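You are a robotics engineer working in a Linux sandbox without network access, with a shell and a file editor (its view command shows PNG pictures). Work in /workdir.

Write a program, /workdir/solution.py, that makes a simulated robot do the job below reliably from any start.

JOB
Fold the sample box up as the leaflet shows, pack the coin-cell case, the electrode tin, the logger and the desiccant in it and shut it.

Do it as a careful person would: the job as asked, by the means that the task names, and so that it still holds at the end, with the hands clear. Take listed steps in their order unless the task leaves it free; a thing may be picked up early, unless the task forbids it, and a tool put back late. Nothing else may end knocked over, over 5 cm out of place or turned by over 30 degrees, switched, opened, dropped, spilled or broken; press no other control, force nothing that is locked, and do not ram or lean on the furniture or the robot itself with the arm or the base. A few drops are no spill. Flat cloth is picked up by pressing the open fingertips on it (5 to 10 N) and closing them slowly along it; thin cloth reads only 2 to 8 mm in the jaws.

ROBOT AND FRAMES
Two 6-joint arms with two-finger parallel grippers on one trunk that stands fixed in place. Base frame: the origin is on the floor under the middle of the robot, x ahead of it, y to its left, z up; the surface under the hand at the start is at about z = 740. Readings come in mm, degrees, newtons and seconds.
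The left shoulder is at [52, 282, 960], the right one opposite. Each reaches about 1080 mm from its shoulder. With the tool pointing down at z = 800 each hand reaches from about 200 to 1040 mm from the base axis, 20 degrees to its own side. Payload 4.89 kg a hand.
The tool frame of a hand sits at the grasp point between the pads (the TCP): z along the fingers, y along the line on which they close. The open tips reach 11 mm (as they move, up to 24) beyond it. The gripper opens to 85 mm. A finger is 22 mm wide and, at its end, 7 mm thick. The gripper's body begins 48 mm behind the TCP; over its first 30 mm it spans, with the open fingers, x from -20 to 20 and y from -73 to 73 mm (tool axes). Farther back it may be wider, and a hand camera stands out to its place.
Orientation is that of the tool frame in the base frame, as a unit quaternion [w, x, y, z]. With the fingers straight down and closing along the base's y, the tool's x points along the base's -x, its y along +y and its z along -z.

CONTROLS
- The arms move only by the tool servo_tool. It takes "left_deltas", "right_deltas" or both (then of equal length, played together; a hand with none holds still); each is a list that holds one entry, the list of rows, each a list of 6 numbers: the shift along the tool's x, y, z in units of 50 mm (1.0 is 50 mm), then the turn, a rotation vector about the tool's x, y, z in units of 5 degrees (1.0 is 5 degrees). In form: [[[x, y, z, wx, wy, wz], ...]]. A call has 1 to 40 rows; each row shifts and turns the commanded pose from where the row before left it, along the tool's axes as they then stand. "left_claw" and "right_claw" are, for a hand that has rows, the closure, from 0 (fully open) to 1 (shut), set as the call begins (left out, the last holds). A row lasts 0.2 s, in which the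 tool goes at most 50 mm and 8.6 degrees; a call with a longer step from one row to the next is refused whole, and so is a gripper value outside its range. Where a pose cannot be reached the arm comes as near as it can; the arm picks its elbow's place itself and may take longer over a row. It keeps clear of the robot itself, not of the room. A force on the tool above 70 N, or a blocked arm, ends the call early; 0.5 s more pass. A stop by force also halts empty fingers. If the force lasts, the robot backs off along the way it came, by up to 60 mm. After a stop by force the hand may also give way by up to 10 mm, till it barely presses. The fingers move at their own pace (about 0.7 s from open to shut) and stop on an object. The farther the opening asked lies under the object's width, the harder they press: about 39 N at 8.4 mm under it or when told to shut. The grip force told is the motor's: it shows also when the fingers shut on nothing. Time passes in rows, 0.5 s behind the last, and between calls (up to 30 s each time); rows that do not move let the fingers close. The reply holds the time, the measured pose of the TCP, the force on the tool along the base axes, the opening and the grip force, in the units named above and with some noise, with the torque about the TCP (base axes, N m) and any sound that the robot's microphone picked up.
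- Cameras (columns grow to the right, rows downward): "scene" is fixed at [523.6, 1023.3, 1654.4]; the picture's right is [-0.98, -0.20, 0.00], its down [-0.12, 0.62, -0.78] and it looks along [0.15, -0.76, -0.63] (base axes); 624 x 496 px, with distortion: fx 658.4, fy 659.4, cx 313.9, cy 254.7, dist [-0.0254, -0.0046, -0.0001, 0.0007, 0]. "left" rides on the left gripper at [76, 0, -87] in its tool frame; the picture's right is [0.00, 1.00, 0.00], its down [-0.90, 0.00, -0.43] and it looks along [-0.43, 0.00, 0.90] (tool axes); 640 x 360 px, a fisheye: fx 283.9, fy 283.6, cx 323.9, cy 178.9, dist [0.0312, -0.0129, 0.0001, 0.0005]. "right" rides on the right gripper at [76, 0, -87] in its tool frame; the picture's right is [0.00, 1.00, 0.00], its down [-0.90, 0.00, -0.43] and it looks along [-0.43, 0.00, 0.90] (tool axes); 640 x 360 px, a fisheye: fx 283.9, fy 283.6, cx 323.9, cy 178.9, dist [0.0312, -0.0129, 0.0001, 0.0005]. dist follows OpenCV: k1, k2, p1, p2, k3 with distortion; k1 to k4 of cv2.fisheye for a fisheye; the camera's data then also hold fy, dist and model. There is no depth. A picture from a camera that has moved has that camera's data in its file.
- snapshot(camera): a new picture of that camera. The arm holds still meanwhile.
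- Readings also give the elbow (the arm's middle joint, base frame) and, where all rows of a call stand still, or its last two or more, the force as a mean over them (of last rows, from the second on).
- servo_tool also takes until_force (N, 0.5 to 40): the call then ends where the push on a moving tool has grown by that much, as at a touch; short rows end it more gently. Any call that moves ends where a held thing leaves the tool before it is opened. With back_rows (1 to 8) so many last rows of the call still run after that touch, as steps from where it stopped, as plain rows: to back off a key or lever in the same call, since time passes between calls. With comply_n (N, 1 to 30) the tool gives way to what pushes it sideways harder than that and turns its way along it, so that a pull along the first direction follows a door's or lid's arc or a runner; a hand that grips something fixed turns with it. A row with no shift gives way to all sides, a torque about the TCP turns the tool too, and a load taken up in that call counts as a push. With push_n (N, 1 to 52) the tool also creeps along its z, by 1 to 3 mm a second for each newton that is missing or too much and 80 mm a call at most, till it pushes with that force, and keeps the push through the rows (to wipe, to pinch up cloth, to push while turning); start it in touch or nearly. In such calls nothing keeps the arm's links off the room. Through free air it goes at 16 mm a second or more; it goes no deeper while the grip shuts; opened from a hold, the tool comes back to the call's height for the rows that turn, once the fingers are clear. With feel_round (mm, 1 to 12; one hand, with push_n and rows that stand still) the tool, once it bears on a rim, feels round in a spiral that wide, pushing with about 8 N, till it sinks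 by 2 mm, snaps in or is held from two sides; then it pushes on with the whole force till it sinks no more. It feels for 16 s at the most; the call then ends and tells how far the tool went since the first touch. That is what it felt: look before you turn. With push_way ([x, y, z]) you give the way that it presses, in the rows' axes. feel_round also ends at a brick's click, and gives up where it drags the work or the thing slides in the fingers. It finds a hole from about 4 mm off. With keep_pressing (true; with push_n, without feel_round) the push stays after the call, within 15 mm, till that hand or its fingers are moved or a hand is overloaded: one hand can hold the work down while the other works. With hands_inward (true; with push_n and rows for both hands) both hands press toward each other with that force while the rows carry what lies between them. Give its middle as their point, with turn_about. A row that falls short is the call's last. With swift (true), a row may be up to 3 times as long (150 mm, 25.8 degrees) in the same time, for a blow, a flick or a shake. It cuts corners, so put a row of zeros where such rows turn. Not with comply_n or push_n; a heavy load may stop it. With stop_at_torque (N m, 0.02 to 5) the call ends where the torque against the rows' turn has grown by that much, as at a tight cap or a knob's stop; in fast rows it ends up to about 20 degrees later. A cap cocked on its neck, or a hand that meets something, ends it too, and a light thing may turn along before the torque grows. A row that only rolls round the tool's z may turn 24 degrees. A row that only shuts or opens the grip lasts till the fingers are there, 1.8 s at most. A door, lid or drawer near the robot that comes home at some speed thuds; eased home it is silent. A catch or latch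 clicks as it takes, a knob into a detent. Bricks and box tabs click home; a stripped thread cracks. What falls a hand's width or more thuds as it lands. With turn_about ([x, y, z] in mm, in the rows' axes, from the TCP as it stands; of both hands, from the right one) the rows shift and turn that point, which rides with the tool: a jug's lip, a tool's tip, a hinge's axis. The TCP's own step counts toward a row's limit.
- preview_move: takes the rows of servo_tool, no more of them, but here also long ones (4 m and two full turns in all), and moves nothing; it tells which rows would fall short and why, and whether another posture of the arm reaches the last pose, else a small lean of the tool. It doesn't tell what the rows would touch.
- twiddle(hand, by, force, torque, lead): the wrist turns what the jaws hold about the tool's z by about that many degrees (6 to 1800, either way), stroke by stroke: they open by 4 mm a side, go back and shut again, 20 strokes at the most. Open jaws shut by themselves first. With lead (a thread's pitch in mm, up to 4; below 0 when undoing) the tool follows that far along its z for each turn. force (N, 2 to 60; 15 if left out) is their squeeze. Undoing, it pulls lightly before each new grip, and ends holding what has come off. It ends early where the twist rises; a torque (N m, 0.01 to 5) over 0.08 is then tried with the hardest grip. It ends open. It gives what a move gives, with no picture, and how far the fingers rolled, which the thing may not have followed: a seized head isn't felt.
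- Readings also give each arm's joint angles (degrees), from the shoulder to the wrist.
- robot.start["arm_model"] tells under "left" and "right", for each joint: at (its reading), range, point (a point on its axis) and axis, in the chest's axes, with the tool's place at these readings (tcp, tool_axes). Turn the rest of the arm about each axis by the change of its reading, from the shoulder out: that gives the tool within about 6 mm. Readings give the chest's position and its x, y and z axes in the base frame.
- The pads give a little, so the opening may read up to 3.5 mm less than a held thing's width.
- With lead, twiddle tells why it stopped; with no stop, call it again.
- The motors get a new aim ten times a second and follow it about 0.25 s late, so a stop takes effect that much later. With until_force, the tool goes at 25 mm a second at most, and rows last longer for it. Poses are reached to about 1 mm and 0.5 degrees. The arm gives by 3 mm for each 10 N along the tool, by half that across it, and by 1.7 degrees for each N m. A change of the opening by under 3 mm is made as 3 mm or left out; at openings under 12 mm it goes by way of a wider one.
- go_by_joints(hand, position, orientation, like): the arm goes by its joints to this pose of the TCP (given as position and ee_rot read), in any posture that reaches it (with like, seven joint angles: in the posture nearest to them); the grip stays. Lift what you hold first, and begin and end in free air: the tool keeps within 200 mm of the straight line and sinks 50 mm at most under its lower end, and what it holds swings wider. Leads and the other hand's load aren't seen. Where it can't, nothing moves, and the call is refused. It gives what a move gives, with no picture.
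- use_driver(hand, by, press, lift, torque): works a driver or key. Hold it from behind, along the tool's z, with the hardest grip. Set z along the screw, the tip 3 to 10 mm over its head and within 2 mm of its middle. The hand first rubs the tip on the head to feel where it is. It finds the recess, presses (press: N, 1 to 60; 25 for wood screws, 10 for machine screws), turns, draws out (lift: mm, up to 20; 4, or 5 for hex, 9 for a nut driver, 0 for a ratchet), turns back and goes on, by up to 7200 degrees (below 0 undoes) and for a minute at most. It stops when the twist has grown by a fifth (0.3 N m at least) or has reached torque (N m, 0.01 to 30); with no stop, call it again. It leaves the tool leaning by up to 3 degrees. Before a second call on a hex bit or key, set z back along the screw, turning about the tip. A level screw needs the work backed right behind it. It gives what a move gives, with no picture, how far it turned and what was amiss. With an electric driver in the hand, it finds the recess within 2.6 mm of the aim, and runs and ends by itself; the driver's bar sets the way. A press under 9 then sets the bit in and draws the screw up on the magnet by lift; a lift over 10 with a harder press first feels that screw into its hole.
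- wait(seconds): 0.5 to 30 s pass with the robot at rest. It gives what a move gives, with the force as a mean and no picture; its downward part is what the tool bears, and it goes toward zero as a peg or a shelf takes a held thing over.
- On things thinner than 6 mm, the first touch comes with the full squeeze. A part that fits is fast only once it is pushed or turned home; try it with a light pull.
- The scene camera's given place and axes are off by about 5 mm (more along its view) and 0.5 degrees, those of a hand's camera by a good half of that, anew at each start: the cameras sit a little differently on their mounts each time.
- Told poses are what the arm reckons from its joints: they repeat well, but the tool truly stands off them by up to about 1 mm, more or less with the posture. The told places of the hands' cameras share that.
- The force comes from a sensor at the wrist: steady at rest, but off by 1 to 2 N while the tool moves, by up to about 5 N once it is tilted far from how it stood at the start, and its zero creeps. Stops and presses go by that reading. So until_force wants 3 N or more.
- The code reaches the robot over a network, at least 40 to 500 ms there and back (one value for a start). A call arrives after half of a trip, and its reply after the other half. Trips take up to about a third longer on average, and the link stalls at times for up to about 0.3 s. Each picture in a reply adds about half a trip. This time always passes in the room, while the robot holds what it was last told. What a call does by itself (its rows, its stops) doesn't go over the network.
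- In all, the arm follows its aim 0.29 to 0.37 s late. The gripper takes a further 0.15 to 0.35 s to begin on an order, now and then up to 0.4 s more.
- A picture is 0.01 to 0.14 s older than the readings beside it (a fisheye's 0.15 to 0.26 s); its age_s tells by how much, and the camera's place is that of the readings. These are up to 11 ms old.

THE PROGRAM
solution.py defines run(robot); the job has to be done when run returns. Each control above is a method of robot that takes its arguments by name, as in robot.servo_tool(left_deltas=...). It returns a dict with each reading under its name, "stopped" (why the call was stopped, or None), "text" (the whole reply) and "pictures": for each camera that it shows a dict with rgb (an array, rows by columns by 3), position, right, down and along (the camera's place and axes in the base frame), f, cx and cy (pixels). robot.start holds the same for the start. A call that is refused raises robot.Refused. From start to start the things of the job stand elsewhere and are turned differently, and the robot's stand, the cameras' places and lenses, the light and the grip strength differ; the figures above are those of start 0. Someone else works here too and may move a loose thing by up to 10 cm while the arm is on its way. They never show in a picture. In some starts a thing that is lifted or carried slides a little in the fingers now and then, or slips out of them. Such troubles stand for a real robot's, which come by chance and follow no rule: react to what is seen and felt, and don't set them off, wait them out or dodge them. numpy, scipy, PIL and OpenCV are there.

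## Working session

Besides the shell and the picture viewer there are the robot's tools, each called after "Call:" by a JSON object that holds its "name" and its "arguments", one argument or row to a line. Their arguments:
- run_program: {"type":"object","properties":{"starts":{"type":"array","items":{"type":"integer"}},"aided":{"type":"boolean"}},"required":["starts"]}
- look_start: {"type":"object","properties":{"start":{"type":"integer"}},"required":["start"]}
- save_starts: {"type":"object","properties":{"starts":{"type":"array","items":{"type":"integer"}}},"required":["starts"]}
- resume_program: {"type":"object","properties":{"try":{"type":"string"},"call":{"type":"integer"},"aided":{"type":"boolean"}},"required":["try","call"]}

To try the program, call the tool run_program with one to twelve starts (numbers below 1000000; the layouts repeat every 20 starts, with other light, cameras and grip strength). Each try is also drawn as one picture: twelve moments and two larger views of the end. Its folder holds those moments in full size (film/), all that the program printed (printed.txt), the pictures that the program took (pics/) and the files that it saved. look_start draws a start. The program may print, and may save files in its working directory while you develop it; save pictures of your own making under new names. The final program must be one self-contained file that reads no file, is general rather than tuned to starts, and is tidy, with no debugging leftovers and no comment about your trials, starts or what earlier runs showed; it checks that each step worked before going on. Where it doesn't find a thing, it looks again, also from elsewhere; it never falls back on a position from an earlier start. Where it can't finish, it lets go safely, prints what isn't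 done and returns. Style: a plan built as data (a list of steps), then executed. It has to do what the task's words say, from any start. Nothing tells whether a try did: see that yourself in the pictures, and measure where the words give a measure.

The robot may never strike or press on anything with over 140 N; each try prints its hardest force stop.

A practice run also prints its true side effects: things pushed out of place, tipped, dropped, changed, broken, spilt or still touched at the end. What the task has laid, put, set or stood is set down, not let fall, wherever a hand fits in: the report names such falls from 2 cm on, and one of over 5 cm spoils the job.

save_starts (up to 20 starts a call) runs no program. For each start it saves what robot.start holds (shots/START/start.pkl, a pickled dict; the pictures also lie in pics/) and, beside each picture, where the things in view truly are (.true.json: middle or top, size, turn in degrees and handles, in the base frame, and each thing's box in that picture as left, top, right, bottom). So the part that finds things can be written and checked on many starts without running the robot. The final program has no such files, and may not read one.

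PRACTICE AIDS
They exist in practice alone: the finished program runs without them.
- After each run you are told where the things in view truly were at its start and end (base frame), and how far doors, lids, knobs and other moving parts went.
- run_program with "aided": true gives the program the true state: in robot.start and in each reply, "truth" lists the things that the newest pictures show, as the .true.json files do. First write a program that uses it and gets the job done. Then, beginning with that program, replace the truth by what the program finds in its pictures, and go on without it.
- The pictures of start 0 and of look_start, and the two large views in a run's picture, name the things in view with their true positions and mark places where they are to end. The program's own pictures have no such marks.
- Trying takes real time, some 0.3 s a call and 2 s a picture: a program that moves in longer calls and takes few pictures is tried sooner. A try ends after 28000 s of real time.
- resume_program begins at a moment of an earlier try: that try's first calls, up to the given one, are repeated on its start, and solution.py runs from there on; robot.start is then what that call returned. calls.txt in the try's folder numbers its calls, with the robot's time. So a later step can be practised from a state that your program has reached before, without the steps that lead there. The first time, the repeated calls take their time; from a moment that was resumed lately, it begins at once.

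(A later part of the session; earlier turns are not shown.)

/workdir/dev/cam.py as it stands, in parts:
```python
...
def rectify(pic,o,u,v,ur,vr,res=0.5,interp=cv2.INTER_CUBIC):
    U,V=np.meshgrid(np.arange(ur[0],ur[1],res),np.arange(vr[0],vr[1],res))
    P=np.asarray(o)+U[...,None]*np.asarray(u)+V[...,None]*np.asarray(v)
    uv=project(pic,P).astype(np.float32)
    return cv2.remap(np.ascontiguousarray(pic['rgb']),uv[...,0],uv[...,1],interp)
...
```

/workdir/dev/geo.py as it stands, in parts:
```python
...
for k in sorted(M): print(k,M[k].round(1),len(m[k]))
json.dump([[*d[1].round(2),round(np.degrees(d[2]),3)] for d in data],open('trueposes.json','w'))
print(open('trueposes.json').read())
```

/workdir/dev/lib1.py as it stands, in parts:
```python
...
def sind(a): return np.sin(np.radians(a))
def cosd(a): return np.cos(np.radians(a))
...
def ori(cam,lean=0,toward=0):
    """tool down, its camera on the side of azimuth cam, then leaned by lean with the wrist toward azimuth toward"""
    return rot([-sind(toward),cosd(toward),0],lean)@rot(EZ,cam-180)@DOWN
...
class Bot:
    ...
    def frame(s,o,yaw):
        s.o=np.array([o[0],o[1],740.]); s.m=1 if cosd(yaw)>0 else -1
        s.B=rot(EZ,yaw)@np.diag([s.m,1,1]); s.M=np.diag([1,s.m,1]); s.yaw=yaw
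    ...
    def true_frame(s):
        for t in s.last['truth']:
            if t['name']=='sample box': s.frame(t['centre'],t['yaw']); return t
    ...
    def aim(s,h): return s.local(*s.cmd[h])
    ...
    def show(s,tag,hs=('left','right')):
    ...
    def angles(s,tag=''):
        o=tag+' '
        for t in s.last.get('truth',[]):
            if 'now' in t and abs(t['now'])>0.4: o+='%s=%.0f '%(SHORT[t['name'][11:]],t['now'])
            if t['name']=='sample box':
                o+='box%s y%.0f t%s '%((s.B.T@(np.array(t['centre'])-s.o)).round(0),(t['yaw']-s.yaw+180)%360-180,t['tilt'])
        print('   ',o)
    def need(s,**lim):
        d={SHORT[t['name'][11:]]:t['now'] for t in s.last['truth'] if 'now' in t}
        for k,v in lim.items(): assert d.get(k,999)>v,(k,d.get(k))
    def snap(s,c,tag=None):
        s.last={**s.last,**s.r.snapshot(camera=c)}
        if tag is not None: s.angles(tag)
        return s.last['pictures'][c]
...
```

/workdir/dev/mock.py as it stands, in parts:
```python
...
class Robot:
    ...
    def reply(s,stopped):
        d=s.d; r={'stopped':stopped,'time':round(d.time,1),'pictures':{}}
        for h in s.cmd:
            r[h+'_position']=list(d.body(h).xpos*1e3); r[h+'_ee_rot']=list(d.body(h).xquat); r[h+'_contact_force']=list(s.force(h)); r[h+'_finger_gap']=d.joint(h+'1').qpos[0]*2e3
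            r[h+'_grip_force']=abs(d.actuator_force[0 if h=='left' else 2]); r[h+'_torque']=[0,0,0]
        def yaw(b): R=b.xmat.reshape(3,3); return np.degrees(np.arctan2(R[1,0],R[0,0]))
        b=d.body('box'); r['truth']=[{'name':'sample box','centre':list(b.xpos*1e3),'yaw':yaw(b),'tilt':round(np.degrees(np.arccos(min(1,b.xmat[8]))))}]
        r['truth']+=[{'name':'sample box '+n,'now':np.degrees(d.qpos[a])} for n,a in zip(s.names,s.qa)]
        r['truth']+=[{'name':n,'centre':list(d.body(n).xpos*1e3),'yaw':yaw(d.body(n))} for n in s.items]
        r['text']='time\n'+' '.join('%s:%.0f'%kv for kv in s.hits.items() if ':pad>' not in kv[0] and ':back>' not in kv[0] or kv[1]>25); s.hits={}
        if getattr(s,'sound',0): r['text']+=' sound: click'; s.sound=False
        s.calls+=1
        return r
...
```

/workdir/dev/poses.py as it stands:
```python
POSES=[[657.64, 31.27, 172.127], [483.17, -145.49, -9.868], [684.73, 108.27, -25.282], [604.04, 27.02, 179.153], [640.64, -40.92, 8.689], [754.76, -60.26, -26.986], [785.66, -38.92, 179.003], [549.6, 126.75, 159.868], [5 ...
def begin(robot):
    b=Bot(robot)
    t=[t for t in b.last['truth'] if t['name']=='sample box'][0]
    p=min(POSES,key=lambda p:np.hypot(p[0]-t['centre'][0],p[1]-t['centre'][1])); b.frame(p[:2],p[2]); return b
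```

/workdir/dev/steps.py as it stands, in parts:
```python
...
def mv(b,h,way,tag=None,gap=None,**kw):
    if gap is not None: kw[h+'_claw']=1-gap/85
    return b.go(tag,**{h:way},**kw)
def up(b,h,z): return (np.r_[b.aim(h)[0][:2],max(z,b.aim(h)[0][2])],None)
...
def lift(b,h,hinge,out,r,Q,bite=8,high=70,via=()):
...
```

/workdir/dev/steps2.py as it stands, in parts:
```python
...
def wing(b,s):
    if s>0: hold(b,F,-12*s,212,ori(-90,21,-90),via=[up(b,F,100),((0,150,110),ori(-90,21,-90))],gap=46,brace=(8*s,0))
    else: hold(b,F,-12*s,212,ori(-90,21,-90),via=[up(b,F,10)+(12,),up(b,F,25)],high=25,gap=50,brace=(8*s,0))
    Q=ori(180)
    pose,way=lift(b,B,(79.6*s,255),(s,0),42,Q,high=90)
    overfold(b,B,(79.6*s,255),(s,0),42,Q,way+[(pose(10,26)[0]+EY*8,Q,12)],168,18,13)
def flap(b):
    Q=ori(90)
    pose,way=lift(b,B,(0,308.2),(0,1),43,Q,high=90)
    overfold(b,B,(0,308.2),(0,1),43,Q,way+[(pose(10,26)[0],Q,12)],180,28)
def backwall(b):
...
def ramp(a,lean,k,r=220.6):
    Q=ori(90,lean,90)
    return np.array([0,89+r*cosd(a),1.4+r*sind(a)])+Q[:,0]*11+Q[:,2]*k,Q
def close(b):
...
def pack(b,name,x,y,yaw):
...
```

```bash
cd /workdir; d=$(ls -d runs/* | tail -1); cut -c1-200 $d/printed.txt | sed 's/RS=90 //; s/LS=90 //; s/RFE=90 //; s/LFE=90 //' | tail -n +25
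```

```text
    back ears box[ 2. -2.  2.] y-1 t0 RBE=83 LBE=91 RS=84 RFE=-33 
press |l [ 1.9 24.3 -2. ] e[ 1.9 -0.7 12. ] a0.3 F[-2.9  1.9 31.1] 
ear |r [-57.  -60.5  17.5] F[1.2 0.  0. ] 
     box[ 2. -2.  1.] y-1 t0 LFE=155 LS=84 LBE=91 RBE=82 RS=84 RFE=-33 
     box[ 2. -2.  1.] y-1 t0 LFE=88 LBE=91 RBE=82 LS=83 RS=84 RFE=-33 
    nudged box[ 2. -2.  1.] y-1 t0 LBE=91 RBE=82 RS=84 LFE=88 RFE=-33 
ear |r [ 56.6 -60.   17.7] F[-0.1 -0.3 -0.8] 
     box[ 2. -2.  1.] y-1 t0 RFE=152 RS=84 LBE=91 RBE=82 LFE=88 
     box[ 2. -2.  1.] y-1 t0 RFE=86 LBE=91 RBE=82 RS=84 LFE=88 
    nudged box[ 2. -2.  1.] y-1 t0 LBE=91 RBE=82 RFE=86 LFE=88 
bite |r [   1.2 -209.    -0.2] e[ 0.1 -6.1  2.8] a1.1 F[  0.7 -16.7   5.6] 
   edge 1.1
crease |r [ -0.4 -56.7  63.9] e[-0.4  0.9  2.4] a0.3 F[0.9 0.2 2.5] 
     box[2. 1. 1.] y-1 t0 IW=12 WT=66 FW=90 LBE=91 RBE=82 RS=89 
     box[2. 1. 1.] y-1 t0 IW=1 LBE=91 RBE=82 RS=89 WT=34 FW=49 LFE=88 RFE=86 
up |r [ -1.  -83.7  57.5] F[-0.4 -0.6  2.4] 
     box[2. 0. 1.] y-1 t0 WT=43 IW=2 FW=88 LBE=91 RFE=89 RBE=82 RS=88 
68 |r [ -0.6 -81.7  48.6] F[-0.8  0.1  4.5] 
     box[2. 0. 1.] y-1 t0 WT=62 IW=7 FW=87 LFE=89 RFE=89 LBE=91 RBE=82 RS=88 
90 |r [ -0.4 -77.9  41.1] F[-0.9 -0.3  4.4] 
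     box[2. 0. 1.] y-1 t0 WT=78 FW=90 IW=9 RFE=91 LBE=91 RBE=82 RS=89 
130 |r [ -0.1 -69.   21.5] e[-0.1  0.2  1.7] a0.6 F[-0.1 -0.3  3.7] 
     box[2. 0. 1.] y-1 t0 WT=98 IW=26 FW=90 LBE=91 RBE=82 
(let go) |l [ 2.  27.2 -0.2] e[-1.1  0.3  2.2] a0.0 F[-2.8  0.7  5.8] |r [ -0.  -79.4  15. ] F[ 1.2  1.7 -0.1] stopped in row 2 (right hand): the held thing left the tool; the commanded pose is now th
(let go) |l [ 2.3 27.1 -0.3] F[-1.4  1.7  2.5] |r [ -0.  -79.3  15.1] F[0.6 1.1 0.3] stopped in row 1 (right hand): the held thing left the tool; the commanded pose is now the measured one
22 |r [ -0.1 -79.3  15.1] F[ 2.3  1.1 -0.9] 
     box[2. 0. 1.] y-1 t0 IW=62 FW=89 WT=97 LBE=91 RBE=82 
shut |r [ -0.5 -86.4  20.5] e[-0.5 -0.4 -2.5] a0.3 F[-0.9 -1.6 -8.8] 
     box[ 2. -1.  2.] y-1 t0 WT=71 IW=109 FW=90 LBE=91 RBE=82 
9.5
push |r [ -0.4 -86.4  18.5] e[-0.4  0.  15.5] a0.4 F[-10.1  -5.8  36.2]  heard: click, click
     box[2. 0. 1.] y-1 t0 WT=81 IW=100 FW=90 LBE=91 RBE=82 
9.5
     box[2. 0. 1.] y-1 t0 WT=81 IW=98 FW=90 LBE=91 RBE=82 
ridge |r [  0.1 -85.7  53.3] e[ 0.1  0.7 10.3] a0.2 F[-6.  -0.5 23.8] 
     box[2. 0. 1.] y-1 t0 WT=89 IW=90 FW=90 LBE=91 RBE=82 
     box[2. 0. 1.] y-1 t0 WT=89 LBE=91 RBE=82 IW=90 FW=89 
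    tray box[2. 0. 1.] y-1 t0 WT=89 IW=90 RBE=82 FW=89 
press |r [-11.3 212.2   3.5] e[ 0.7  0.2 17.5] a0.6 F[-5.2 -3.8 35.5] 
bite |l [134.1 258.2   0.1] e[7.6 2.2 3.1] a1.7 F[21.   3.4  1.2] 
   edge -0.4
115 |l [ 81.4 268.6  29.7] e[1.7 0.6 1.4] a0.7 F[ 4.8 -2.4  0. ] 
     box[2. 1. 2.] y1 t0 RW=109 LBE=91 RBE=82 IW=90 
over |l [ 58.7 268.4  12.4] e[0.1 0.4 2.8] a0.4 F[ 0.6 -2.3  3.9] 
     box[2. 1. 2.] y1 t0 RW=163 LBE=91 RBE=82 IW=90 
over |l [ 58.7 268.5  12.1] e[0.1 0.5 2.5] a0.4 F[ 0.7 -2.   3.4] 
     box[2. 1. 2.] y1 t0 RW=164 LBE=91 RBE=82 IW=90 
     box[2. 1. 2.] y1 t0 RW=95 LBE=91 RBE=82 IW=90 
press |r [ 12.6 211.7   3.1] e[ 0.6 -0.3 17.1] a0.5 F[-4.7 -4.4 33.6] 
bite |l [-138.8  254.8   -2.2] e[-12.4   0.8   0.8] a2.1 F[-30.6  -0.4   8.7] 
   edge 4.4
115 |l [-81.2 268.9  28.2] e[-1.5  0.9 -0.1] a0.0 F[-0.3 -0.3 -0.4] 
     box[ 7. -1.  2.] y1 t0 LW=1 RW=95 RBE=82 LBE=91 IW=90 
over |l [-59.6 269.7  10.2] e[-1.   1.7  0.6] a0.0 F[-0.1 -0.4  0.1] 
     box[ 7. -1.  2.] y1 t0 LW=1 RW=95 RBE=82 LBE=91 IW=90 
over |l [-59.5 269.7  10.3] e[-0.9  1.7  0.7] a0.1 F[-0.3 -0.4  0.2] 
     box[ 7. -1.  2.] y1 t0 LW=1 RW=95 RBE=82 LBE=91 IW=90 
     box[ 7. -1.  2.] y1 t0 RW=95 LW=1 RBE=82 LBE=91 IW=90 
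Traceback (most recent call last):
  File "solution.py", line 246, in run
    wing(b,1); b.need(RW=70); wing(b,-1); b.need(LW=70); flap(b); b.need(FL=70)
                                          ~~~~~~^^^^^^^
  File "solution.py", line 99, in need
    for k,v in lim.items(): assert d.get(k,999)>v,(k,d.get(k))
                                   ^^^^^^^^^^^^^^
AssertionError: ('LW', 0.9)
```

View /workdir/runs/026_start12/film.png

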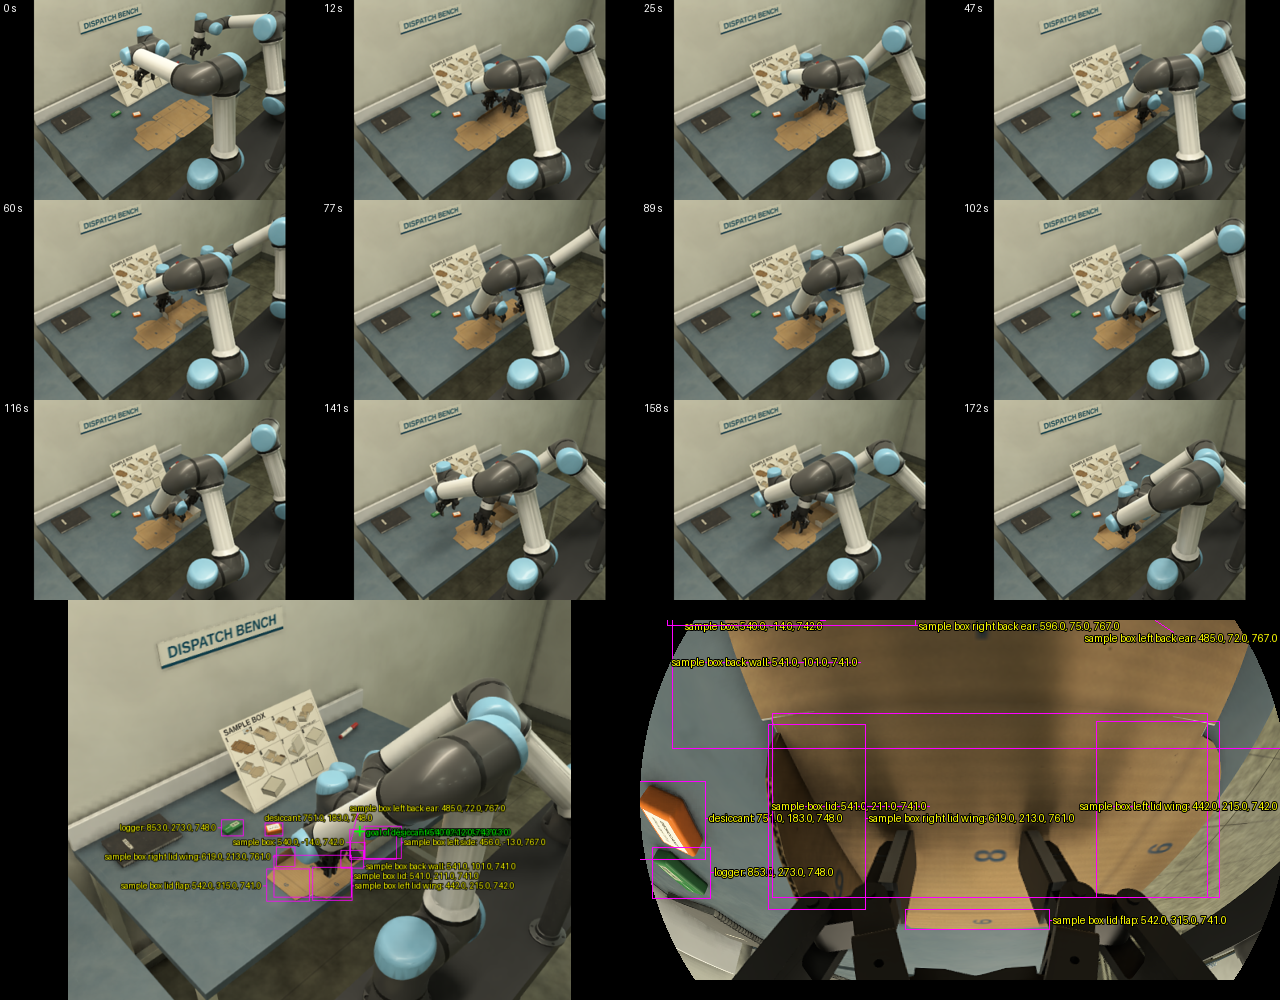

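```bash
cd /workdir; tail -22 runs/026_start12/calls.txt | tr '\n' ';'; ls runs/026_start12/pics; cat > dev/v1.py <<'E'
import numpy as np, cv2, json, pickle
exec(open('cam.py').read())
P=json.load(open('trueposes.json'))
ims=[]
for k in range(20):
    st=pickle.load(open('../shots/%d/start.pkl'%k,'rb'))
    out=None
    for c in ('scene','left','right'):
        p=st['pictures'][c]
        im=rectify(p,(0,0,740),(0,-1,0),(-1,0,0),(-700,700),(-1100,-250),3.5)
        if c=='scene': out=im*0
        else:
            m=np.zeros(im.shape[:2],bool); 
            if c=='left': m[:,:200]=1
            else: m[:,200:]=1
            out[m]=im[m]
    cv2.putText(out,str(k),(4,16),0,.6,(255,255,0),2)
    for x in (300,400,500): cv2.line(out,(0,int((1100-x)/3.5)),(20,int((1100-x)/3.5)),(255,0,0),1)
    ims.append(out)
cv2.imwrite('../pics/a.png',np.vstack([np.hstack(ims[i:i+4]) for i in range(0,20,4)])[...,::-1])
E
cd dev; python3 v1.py
```

```text
38 118.6 s servo_tool;39 121.4 s servo_tool;40 123.2 s servo_tool;41 124.9 s servo_tool;42 127.4 s servo_tool;43 129.2 s servo_tool;44 133.2 s servo_tool;45 134.8 s servo_tool;46 134.8 s snapshot;47 135.0 s snapshot;48 140.9 s servo_tool;49 143.7 s servo_tool;50 146.6 s servo_tool;51 148.4 s servo_tool;52 152.7 s servo_tool;53 154.5 s servo_tool;54 157.6 s servo_tool;55 161.0 s servo_tool;56 163.9 s servo_tool;57 165.7 s servo_tool;58 170.1 s servo_tool;59 171.8 s servo_tool;000_left.json
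000_left.png
000_right.json
000_right.png
000_scene.json
000_scene.png
001_right.json
001_right.png
028_right.json
028_right.png
065_right.json
065_right.png
066_left.json
066_left.png
```

View /workdir/pics/a.png

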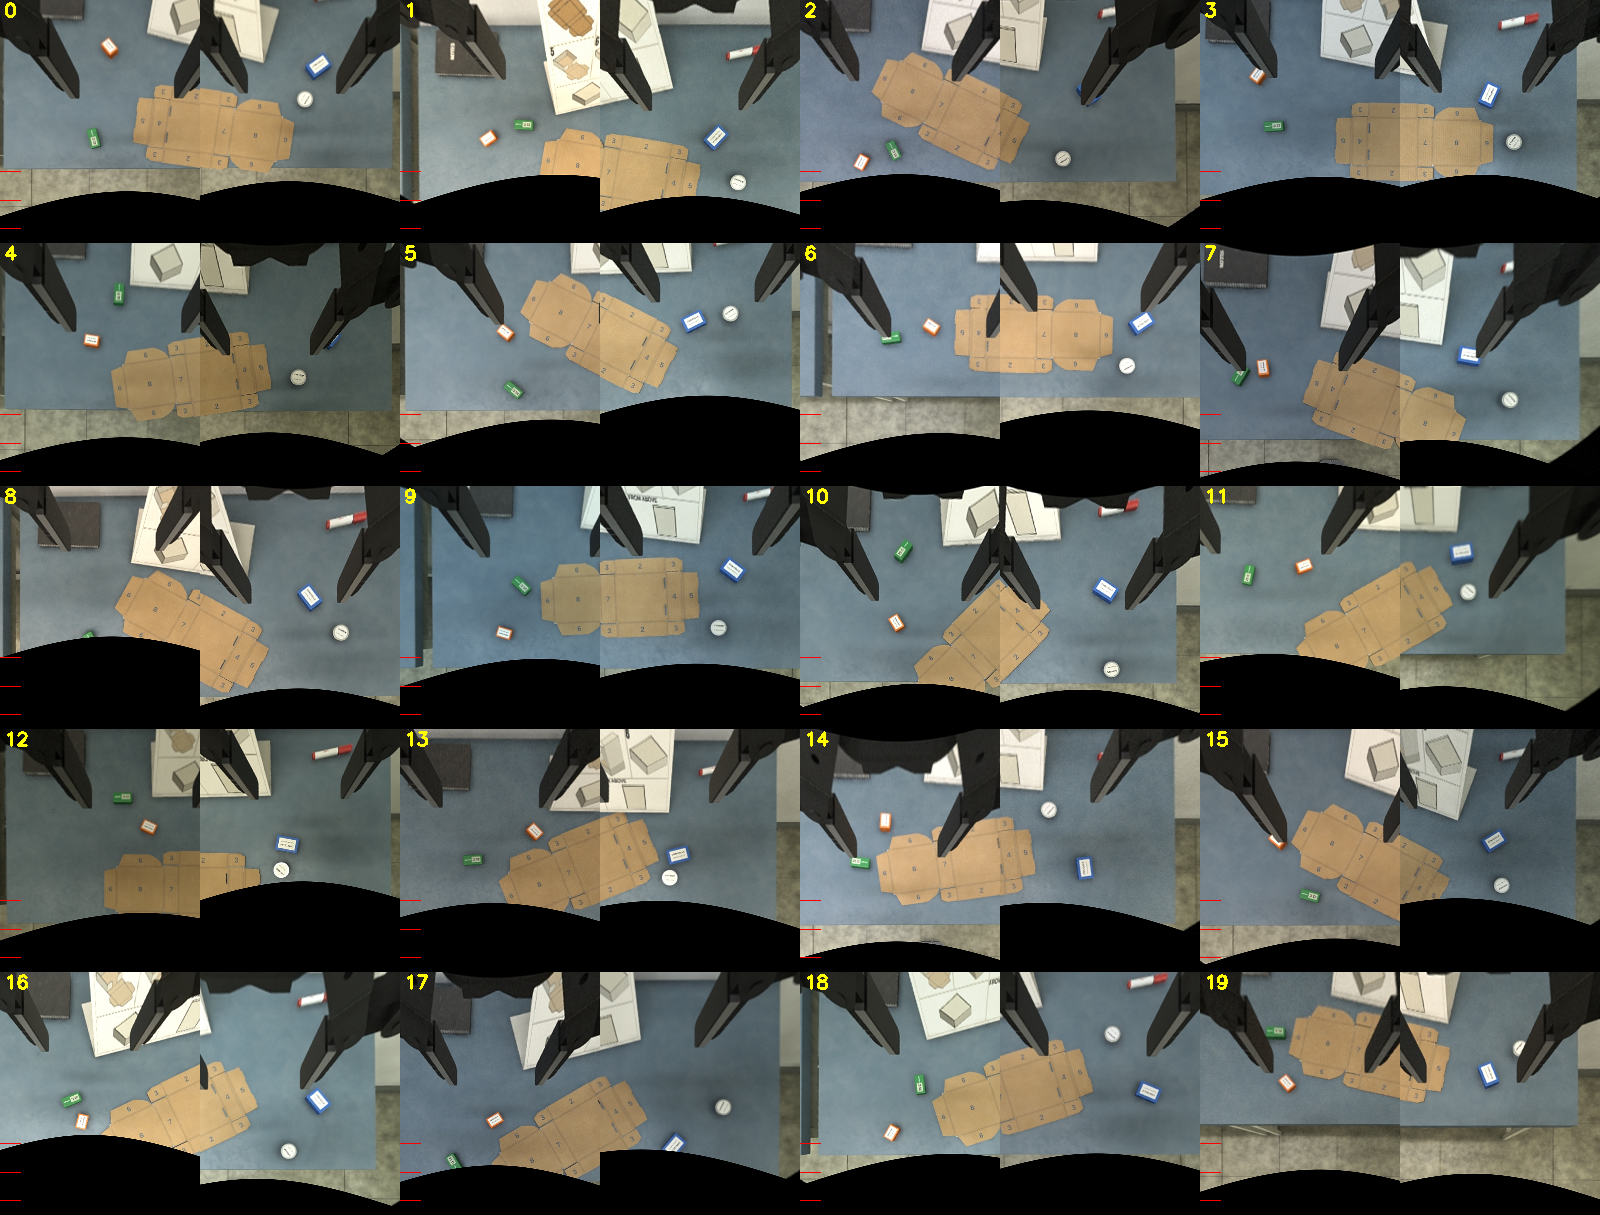

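```bash
cd /workdir; python3 -c "
import cv2,numpy as np
a=[cv2.imread('runs/026_start12/pics/'+n+'.png') for n in ('065_right','066_left','028_right','001_right')]
cv2.imwrite('pics/a.png',cv2.resize(np.vstack([np.hstack(a[:2]),np.hstack(a[2:])]),None,fx=1.4,fy=1.4,interpolation=cv2.INTER_CUBIC))"; cat runs/026_start12/pics/065_right.json; python3 -c "
import json
for t in json.load(open('shots/12/pics/000_scene.true.json'))[:8]: print(t)" 2>&1 | cut -c1-300
```

```text
{"position": [499.0, -13.4, 1070.4], "right": [0.0045, 1.0, 0.0011], "down": [0.902, -0.0045, 0.4317], "along": [0.4317, -0.001, -0.902], "f": 283.9, "cx": 323.9, "cy": 178.9, "fy": 283.6, "dist": [0.0312, -0.0129, 0.0001, 0.0005], "model": "fisheye", "age_s": 0.234}Traceback (most recent call last):
  File "<string>", line 3, in <module>
    for t in json.load(open('shots/12/pics/000_scene.true.json'))[:8]: print(t)
             ~~~~~~~~~~~~~~~~~~~~~~~~~~~~~~~~~~~~~~~~~~~~~~~~~~~~^^^^
KeyError: slice(None, 8, None)
```

View /workdir/pics/a.png

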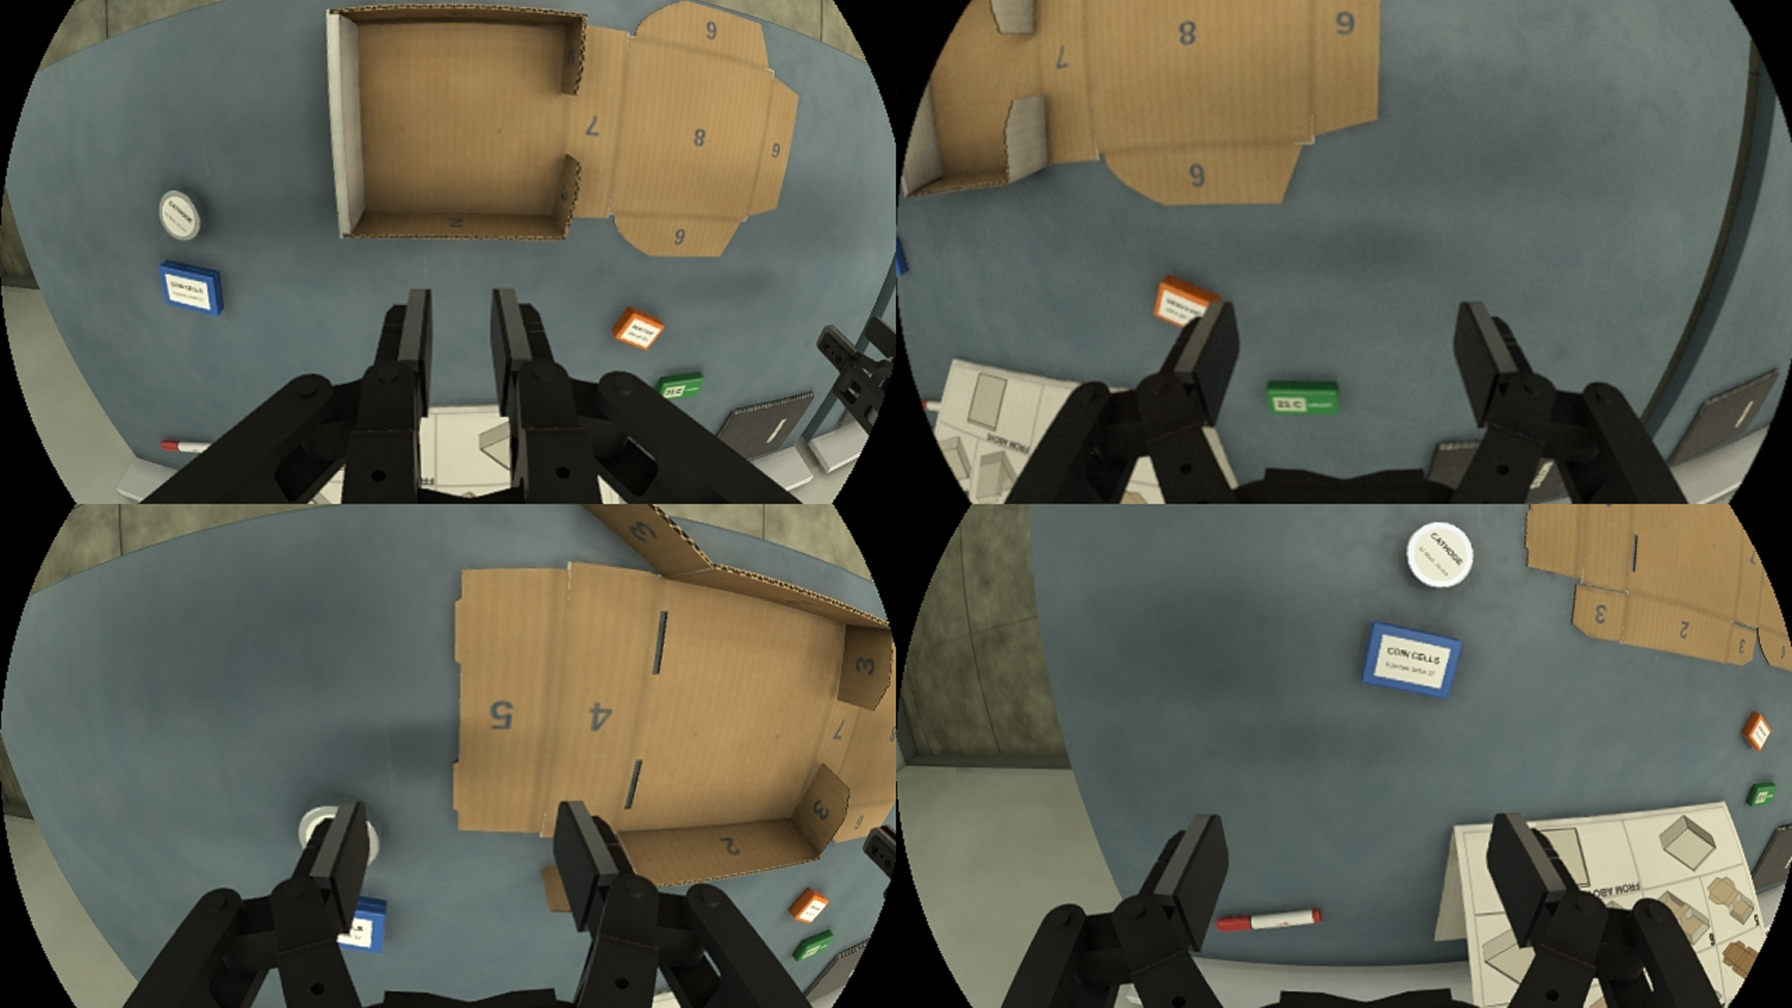

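```bash
cd /workdir/dev; cat > t10.py <<'E'
IT={'coin-cell case':(697,-307,79),'electrode tin':(610,-288,47),'logger':(853,273,90),'desiccant':(751,183,65)}
def run(robot):
    b=Bot(robot); b.frame([540,-14],0); b.snap('left'); b.true_frame(); b.angles(); b.show('start')
    t,Q=b.aim(F)
    mv(b,F,[(t+[30,0,0],Q,8)],'drag'); b.angles(); b.true_frame()
    wing(b,-1); b.need(LW=70); flap(b); b.need(FL=70)
    backwall(b); b.need(BW=25)
    mv(b,F,[up(b,F,10)+(12,),up(b,F,120),((70,0,220),ori(180))],gap=70); b.snap('right','open box'); b.true_frame()
    for n in ('coin-cell case','electrode tin'): pack(b,n,*IT[n])
    mv(b,F,[((0,-250,200),None)])
    for n in ('logger','desiccant'): pack(b,n,*IT[n])
    b.true_frame(); mv(b,B,[up(b,B,260),((0,200,260),ori(90))])
    close(b); b.snap('left','end')
E
cat lib1.py steps.py steps2.py poses.py t10.py > ../solution.py
```

```text
(no output)
```

Call:
{"name": "resume_program", "arguments": {
  "try": "026_start12",
  "call": 59,
  "aided": true
}}

```text
start 12: the program crashed; ended at 222 s after 18 calls; force stops 3, the hardest at 70 N; side effects: sample box is still touched; picture: runs/027_start12/film.png
truly, at the start (base frame, mm): sample box middle [535.0, -12.0, 741.0], turned -1.0 degrees; coin-cell case middle [697.0, -307.0, 748.0], turned 79.0 degrees; sample box inside top [535.0, -10.0, 743.0], turned -1.0 degrees; electrode tin middle [610.0, -288.0, 749.0], turned 47.0 degrees; logger middle [853.0, 273.0, 748.0], turned 90.0 degrees; desiccant middle [751.0, 183.0, 748.0], turned 65.0 degrees; sample box right front ear middle [644.0, -128.0, 741.0], turned to -0.0 degrees (shut 90.0, open 0.0); sample box right lid wing middle [637.0, 215.0, 741.0], turned to 0.0 degrees (shut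 90.0, open 0.0); sample box inner wall middle [534.0, -184.0, 741.0], turned to -0.0 degrees (shut 90.0, open 0.0); sample box lid middle [537.0, 213.0, 741.0], turned to 0.0 degrees (shut 90.0, open 0.0); sample box right back ear middle [646.0, 102.0, 741.0], turned to 0.0 degrees (shut 90.0, open 0.0); sample box wall top middle [534.0, -155.0, 741.0], turned to -0.0 degrees (shut 90.0, open 0.0); sample box back wall middle [536.0, 103.0, 741.0], turned to -0.0 degrees (shut 90.0, open 0.0); sample box lid flap middle [538.0, 318.0, 741.0], turned to 0.0 degrees (shut 90.0, open 0.0); sample box front wall middle [534.0, -126.0, 741.0], turned to -0.0 degrees (shut 90.0, open 0.0); sample box left lid wing middle [438.0, 217.0, 741.0], turned to 0.0 degrees (shut 90.0, open 0.0)
truly, at the end (base frame, mm): sample box middle [544.0, -30.0, 741.0], turned -2.0 degrees; coin-cell case middle [697.0, -307.0, 748.0], turned 79.0 degrees; sample box inside top [544.0, -29.0, 743.0], turned -2.0 degrees; electrode tin middle [610.0, -288.0, 749.0], turned 47.0 degrees; logger middle [853.0, 273.0, 748.0], turned 90.0 degrees; desiccant middle [751.0, 183.0, 748.0], turned 65.0 degrees; sample box inner wall middle [540.0, -112.0, 767.0], turned to 90.3 degrees (shut 90.0, open 0.0); sample box front wall middle [540.0, -119.0, 767.0], turned to 89.4 degrees (shut 90.0, open 0.0); sample box wall top middle [540.0, -116.0, 793.0], turned to 88.9 degrees (shut 90.0, open 0.0); sample box right side middle [628.0, -34.0, 767.0], turned to 89.9 degrees (shut 90.0, open 0.0); sample box left side middle [460.0, -27.0, 767.0], turned to 89.9 degrees (shut 90.0, open 0.0); sample box left back ear middle [492.0, 58.0, 767.0], turned to 90.5 degrees (shut 90.0, open 0.0);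 sample box right back ear middle [603.0, 57.0, 767.0], turned to 82.1 degrees (shut 90.0, open 0.0); sample box back wall middle [549.0, 84.0, 741.0], turned to 0.1 degrees (shut 90.0, open 0.0); sample box lid middle [553.0, 194.0, 749.0], turned to 5.1 degrees (shut 90.0, open 0.0); sample box lid flap middle [557.0, 271.0, 777.0], turned to 101.9 degrees (shut 90.0, open 0.0)
truly, parts that move: sample box right front ear turns from 90 (shut) to 0 (open) degrees: -0 at the start, -66.8 to 152.5 on the way, 89.6 at the end; sample box right lid wing turns from 90 (shut) to 0 (open) degrees: 0 at the start, 0 to 164 on the way, 94.9 at the end; sample box inner wall turns from 90 (shut) to 0 (open) degrees: -0 at the start, -0 to 109.1 on the way, 90.3 at the end; sample box lid turns from 90 (shut) to 0 (open) degrees: 0 at the start, -0.2 to 7.3 on the way, 5.1 at the end; sample box right back ear turns from 90 (shut) to 0 (open) degrees: 0 at the start, -66.7 to 146.9 on the way, 82.1 at the end; sample box wall top turns from 90 (shut) to 0 (open) degrees: -0 at the start, -0 to 98.2 on the way, 88.9 at the end; sample box back wall turns from 90 (shut) to 0 (open) degrees: -0 at the start, -0.1 to 0.4 on the way, 0.1 at the end; sample box lid flap turns from 90 (shut) to 0 (open) degrees: 0 at the start, 0 to 172 on the way, 101.9 at the end
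t0 LW=161 RW=95 RBE=82 LBE=91 RS=90 LS=90 IW=90 
     box[-1. -0.  2.] y-2 t0 RW=95 LW=93 RBE=82 LBE=91 RS=90 LS=90 IW=90 
bite |l [ -1.3 362.9   0. ] e[-0.2  6.8  3. ] a1.1 F[-1.7 18.3  7.5]  stops so far: 1, the hardest at 70 N
   edge -1.2
115 |l [ -0.6 308.8  28.4] F[-0.2  3.6 -0.1]  stops so far: 1, the hardest at 70 N
     box[-1. -2.  2.] y-2 t0 FL=112 RW=95 LW=93 RBE=82 LBE=91 RS=90 LS=90 IW=90 
over |l [ -0.3 285.9   7.1] e[-0.3  0.7  4.3] a0.3 F[-1.9  1.7 12.6]  stops so far: 1, the hardest at 70 N
     box[-1. -2.  2.] y-2 t0 FL=172 RW=95 LW=93 RBE=82 LBE=91 RS=90 LS=90 IW=90 
over |l [ -0.4 286.    7.1] e[-0.4  0.8  4.3] a0.3 F[-2.4  2.1 12.6]  stops so far: 1, the hardest at 70 N
     box[-1. -2.  2.] y-2 t0 FL=172 RW=95 LW=93 RBE=82 LBE=91 RS=90 LS=90 IW=90 
     box[-1. -2.  2.] y-2 t0 RW=95 LW=93 FL=102 RBE=82 LBE=91 RS=90 LS=90 IW=90 
press |r [  0.7 -19.8   0.6] e[ 0.7  0.2 14.6] a0.7 F[-3.8 -1.8 36.7]  stops so far: 1, the hardest at 70 N
bite |l [ -1.5 321.   -0.2] e[-0.5  2.5  2.8] a0.4 F[-1.2  6.1  7.8]  stops so far: 1, the hardest at 70 N
   edge -1.5
30 |l [  0.3 307.5  37.9] F[-0.5  1.8 -1. ] stopped in row 12 (right hand): the force on the tool passed its limit at 70 N (the readings are from after the stop); the commanded pose is now the measured one stops so far: 2, the hardest at 70 N
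     box[-1. -5.  1.] y-2 t0 FL=102 IW=90 FW=89 WT=89 RFE=90 LFE=90 RS=90 LS=90 LID=7 LBE=91 
up |l [  0.3 296.1  60.2] F[-0.8  2.6 -1.6] stopped in row 3 (right hand): the force on the tool passed its limit at 70 N (the readings are from after the stop); the commanded pose is now the measured one stops so far: 3, the hardest at 70 N
     box[  1. -14.   1.] y-1 t0 FL=102 IW=90 FW=89 WT=89 RS=90 LS=90 RFE=90 LFE=90 LBE=90 RBE=82 
away |l [ -1.5 319.8 260.1] e[-1.5 -0.2  0.1] a0.8 F[-0.3 -0.1 -0.2]  stops so far: 3, the hardest at 70 N
     box[  1. -14.   1.] y-1 t0 IW=90 FW=89 WT=89 RS=90 LS=90 RFE=90 LFE=90 LBE=90 RBE=82 
Traceback (most recent call last):
  File "solution.py", line 238, in run
    backwall(b); b.need(BW=25)
                 ~~~~~~^^^^^^^
  File "solution.py", line 99, in need
    for k,v in lim.items(): assert d.get(k,999)>v,(k,d.get(k))
                                   ^^^^^^^^^^^^^^
AssertionError: ('BW', 0.1)
```

```bash
cd /workdir; d=$(ls -d runs/* | tail -1); cut -c1-230 $d/printed.txt | sed 's/RS=90 //; s/LS=90 //; s/RFE=90 //; s/LFE=90 //; s/IW=90 //; s/WT=89 //; s/FW=89 //' | head -60
```

```text
     box[0. 0. 2.] y0 t0 RW=95 LW=1 RBE=82 LBE=91 
start |l [-118.9  272.4   90.3] F[-0.7 -0.4 -0.1] |r [ 12.2 212.4   3. ] e[ 0.  -0.3 11.7] a0.0 F[ 0.  -0.9 30.9]  taken
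drag |r [ 19.4 212.3   4. ] e[-0.5 -0.7  1.4] a0.0 F[-1.2 -1.9  3.6] stopped in row 4 (right hand): the force on the tool passed its limit at 70 N (the readings are from after the stop); the commanded pose is now the measured one 
     box[3. 1. 1.] y-1 t0 RW=95 LW=1 RBE=82 LBE=91 
press |r [ 11.8 212.5   3. ] e[-0.2  0.5 17. ] a0.6 F[-5.3 -3.6 34.1]  stops so far: 1, the hardest at 70 N
bite |l [-134.2  254.    -0.3] e[-7.8  0.1  2.7] a1.0 F[-22.5  -1.   14.5]  stops so far: 1, the hardest at 70 N
   edge -0.2
115 |l [-81.9 266.5  27.6] e[-2.3 -1.5 -0.7] a0.6 F[-7.2 -2.8  2.2]  stops so far: 1, the hardest at 70 N
     box[-1. -1.  2.] y-2 t0 LW=95 RW=95 RBE=82 LBE=91 
over |l [-58.4 267.6  11.6] e[ 0.2 -0.4  2. ] a0.4 F[-1.1 -1.3  5.2]  stops so far: 1, the hardest at 70 N
     box[-1. -0.  2.] y-2 t0 LW=160 RW=95 RBE=82 LBE=91 
over |l [-58.3 267.6  11.3] e[ 0.3 -0.4  1.7] a0.4 F[-0.8 -1.2  4.7]  stops so far: 1, the hardest at 70 N
     box[-1. -0.  2.] y-2 t0 LW=161 RW=95 RBE=82 LBE=91 
     box[-1. -0.  2.] y-2 t0 RW=95 LW=93 RBE=82 LBE=91 
bite |l [ -1.3 362.9   0. ] e[-0.2  6.8  3. ] a1.1 F[-1.7 18.3  7.5]  stops so far: 1, the hardest at 70 N
   edge -1.2
115 |l [ -0.6 308.8  28.4] F[-0.2  3.6 -0.1]  stops so far: 1, the hardest at 70 N
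     box[-1. -2.  2.] y-2 t0 FL=112 RW=95 LW=93 RBE=82 LBE=91 
over |l [ -0.3 285.9   7.1] e[-0.3  0.7  4.3] a0.3 F[-1.9  1.7 12.6]  stops so far: 1, the hardest at 70 N
     box[-1. -2.  2.] y-2 t0 FL=172 RW=95 LW=93 RBE=82 LBE=91 
over |l [ -0.4 286.    7.1] e[-0.4  0.8  4.3] a0.3 F[-2.4  2.1 12.6]  stops so far: 1, the hardest at 70 N
     box[-1. -2.  2.] y-2 t0 FL=172 RW=95 LW=93 RBE=82 LBE=91 
     box[-1. -2.  2.] y-2 t0 RW=95 LW=93 FL=102 RBE=82 LBE=91 
press |r [  0.7 -19.8   0.6] e[ 0.7  0.2 14.6] a0.7 F[-3.8 -1.8 36.7]  stops so far: 1, the hardest at 70 N
bite |l [ -1.5 321.   -0.2] e[-0.5  2.5  2.8] a0.4 F[-1.2  6.1  7.8]  stops so far: 1, the hardest at 70 N
   edge -1.5
30 |l [  0.3 307.5  37.9] F[-0.5  1.8 -1. ] stopped in row 12 (right hand): the force on the tool passed its limit at 70 N (the readings are from after the stop); the commanded pose is now the measured one stops so far: 2, the har
     box[-1. -5.  1.] y-2 t0 FL=102 LID=7 LBE=91 
up |l [  0.3 296.1  60.2] F[-0.8  2.6 -1.6] stopped in row 3 (right hand): the force on the tool passed its limit at 70 N (the readings are from after the stop); the commanded pose is now the measured one stops so far: 3, the hard
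     box[  1. -14.   1.] y-1 t0 FL=102 LBE=90 RBE=82 
away |l [ -1.5 319.8 260.1] e[-1.5 -0.2  0.1] a0.8 F[-0.3 -0.1 -0.2]  stops so far: 3, the hardest at 70 N
     box[  1. -14.   1.] y-1 t0 LBE=90 RBE=82 
Traceback (most recent call last):
  File "solution.py", line 238, in run
    backwall(b); b.need(BW=25)
                 ~~~~~~^^^^^^^
  File "solution.py", line 99, in need
    for k,v in lim.items(): assert d.get(k,999)>v,(k,d.get(k))
                                   ^^^^^^^^^^^^^^
AssertionError: ('BW', 0.1)
```

View /workdir/runs/027_start12/film.png

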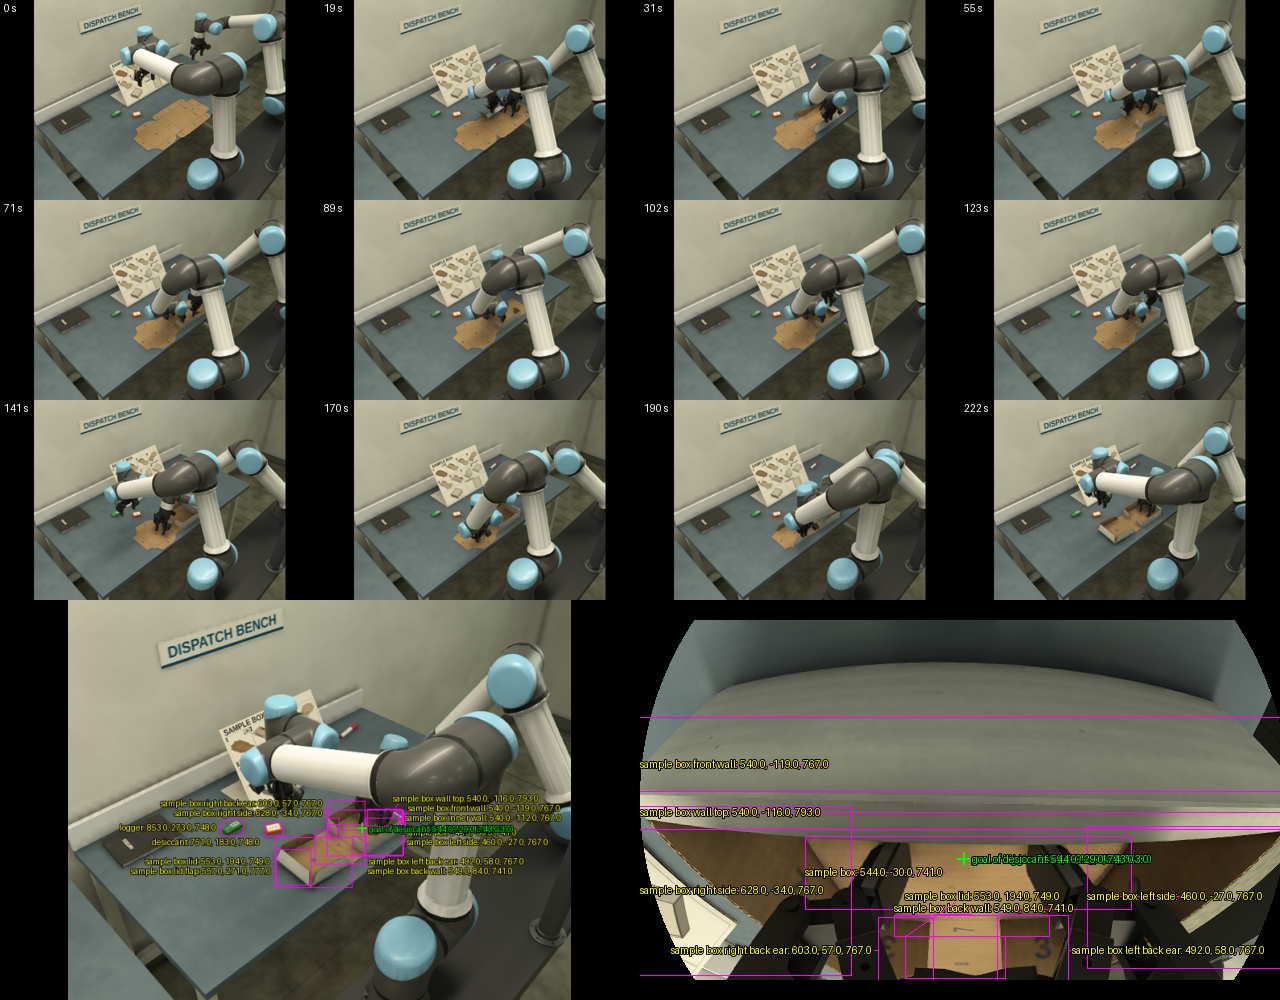

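```bash
cd /workdir; tail -19 runs/027_start12/calls.txt | tr '\n' ';'; ls runs/027_start12/film; head -26 runs/026_start12/printed.txt | cut -c1-170
```

```text
59 171.8 s servo_tool;60 171.9 s snapshot;61 173.3 s servo_tool;62 176.1 s servo_tool;63 179.2 s servo_tool;64 182.2 s servo_tool;65 183.9 s servo_tool;66 188.3 s servo_tool;67 190.1 s servo_tool;68 194.2 s servo_tool;69 197.2 s servo_tool;70 199.0 s servo_tool;71 205.3 s servo_tool;72 207.1 s servo_tool;73 212.0 s servo_tool;74 214.2 s servo_tool;75 217.0 s servo_tool;76 218.2 s servo_tool;77 221.9 s servo_tool;00_0s.png
01_19s.png
02_31s.png
03_55s.png
04_71s.png
05_89s.png
06_102s.png
07_123s.png
08_141s.png
09_170s.png
10_190s.png
11_222s.png
press |r [-16.9 -34.2   3.8] e[ 1.1  0.8 17.8] a0.8 F[-6.2 -0.4 44.2] 
bite |l [146.9   7.1   0. ] e[7.1 1.  3. ] a1.3 F[20.2  0.1  2. ] 
   edge -0.9
over |l [62.2 29.  27.4] e[ 4.7 -1.   7. ] a1.1 F[10.8 -3.6 10.8] 
     box[-0.  1.  1.] y0 t0 RS=144 RBE=-17 RFE=-17 
143.90044372397824
over |l [56.8 29.1 18.9] e[ 1.5 -0.9  3.9] a0.5 F[ 6.  -3.   6.6] 
     box[-0.  1.  1.] y0 t0 RS=157 RBE=-67 RFE=-67 
     box[-0.  1.  1.] y0 t0 RS=90 RBE=-34 RFE=-34 
press |r [ 19.6 -35.1   2.9] e[ 1.6 -0.1 16.9] a0.3 F[-5.5 -0.4 38.3] 
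bite |l [-146.2    3.9   -4. ] e[-6.3 -0.  -1. ] a1.3 F[-17.5  -1.6   3. ] 
   edge -1.7
over |l [-61.1  26.9  24.8] e[-3.6 -3.1  4.4] a0.5 F[-12.6  -5.7  13.2] 
     box[ 2. -0.  1.] y-1 t0 LS=145 RS=90 LBE=-21 RFE=-34 LFE=-21 RBE=-34 
147.6573534192416
over |l [-56.1  28.2  17.6] e[-0.6 -1.8  1.9] a0.4 F[-6.6 -4.5  7.6] 
     box[ 2. -0.  1.] y-1 t0 LS=158 LBE=-68 RS=90 LFE=-68 RFE=-34 RBE=-33 
     box[ 2. -0.  1.] y-1 t0 RS=90 LS=90 RFE=-34 LBE=-35 LFE=-35 RBE=-33 
ear |l [-58.2  59.8  16.9] F[ 0.2 -0.2  0.6] 
     box[ 4. -2.  1.] y-2 t0 LBE=161 LS=82 RS=90 RFE=-33 LFE=-35 RBE=-33 
     box[ 4. -2.  1.] y-2 t0 LBE=91 RS=90 RFE=-33 LS=82 LFE=-35 
ear |l [58.3 60.4 16.8] F[-0.7  0.3  0.5] 
     box[ 3. -2.  1.] y-1 t0 RBE=147 RS=84 LS=82 RFE=-33 LBE=91 LFE=-35 
     box[ 3. -2.  1.] y-1 t0 RBE=83 RS=84 LS=82 RFE=-33 LFE=-35 LBE=91 
    back ears box[ 2. -2.  2.] y-1 t0 RBE=83 LBE=91 RS=84 RFE=-33 
press |l [ 1.9 24.3 -2. ] e[ 1.9 -0.7 12. ] a0.3 F[-2.9  1.9 31.1] 
```

```bash
cd /workdir/dev; cat > t11.py <<'E'
def run(robot):
    b=Bot(robot); b.frame([540,-14],0); b.snap('right'); b.true_frame(); b.angles(); b.show('start'); b.pinned[F]=b.aim(F)
    Q=ori(90)
    pose,way=lift(b,B,(0,89),(0,1),220.6,Q,bite=4,high=90)
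    way=way[:3]+[pose(216.6*cosd(5),220.6*sind(5)-7,-1,-3,8)]+[ramp(a,l,k,r) for a,l,k,r in ((7,8,7,217),(9,16,8,217.5),(11,24,9,218),(13,32,12,218),(16,40,18,218),(22,40,28,218),(30,40,34,218))]
    for i,w in enumerate(way):
        r=mv(b,B,[w],'row %d'%i); b.angles()
        if i in (3,5,7): b.snap('left')
        if r['stopped']: break
E
cat lib1.py steps.py steps2.py poses.py t11.py > ../solution.py
```

```text
(no output)
```

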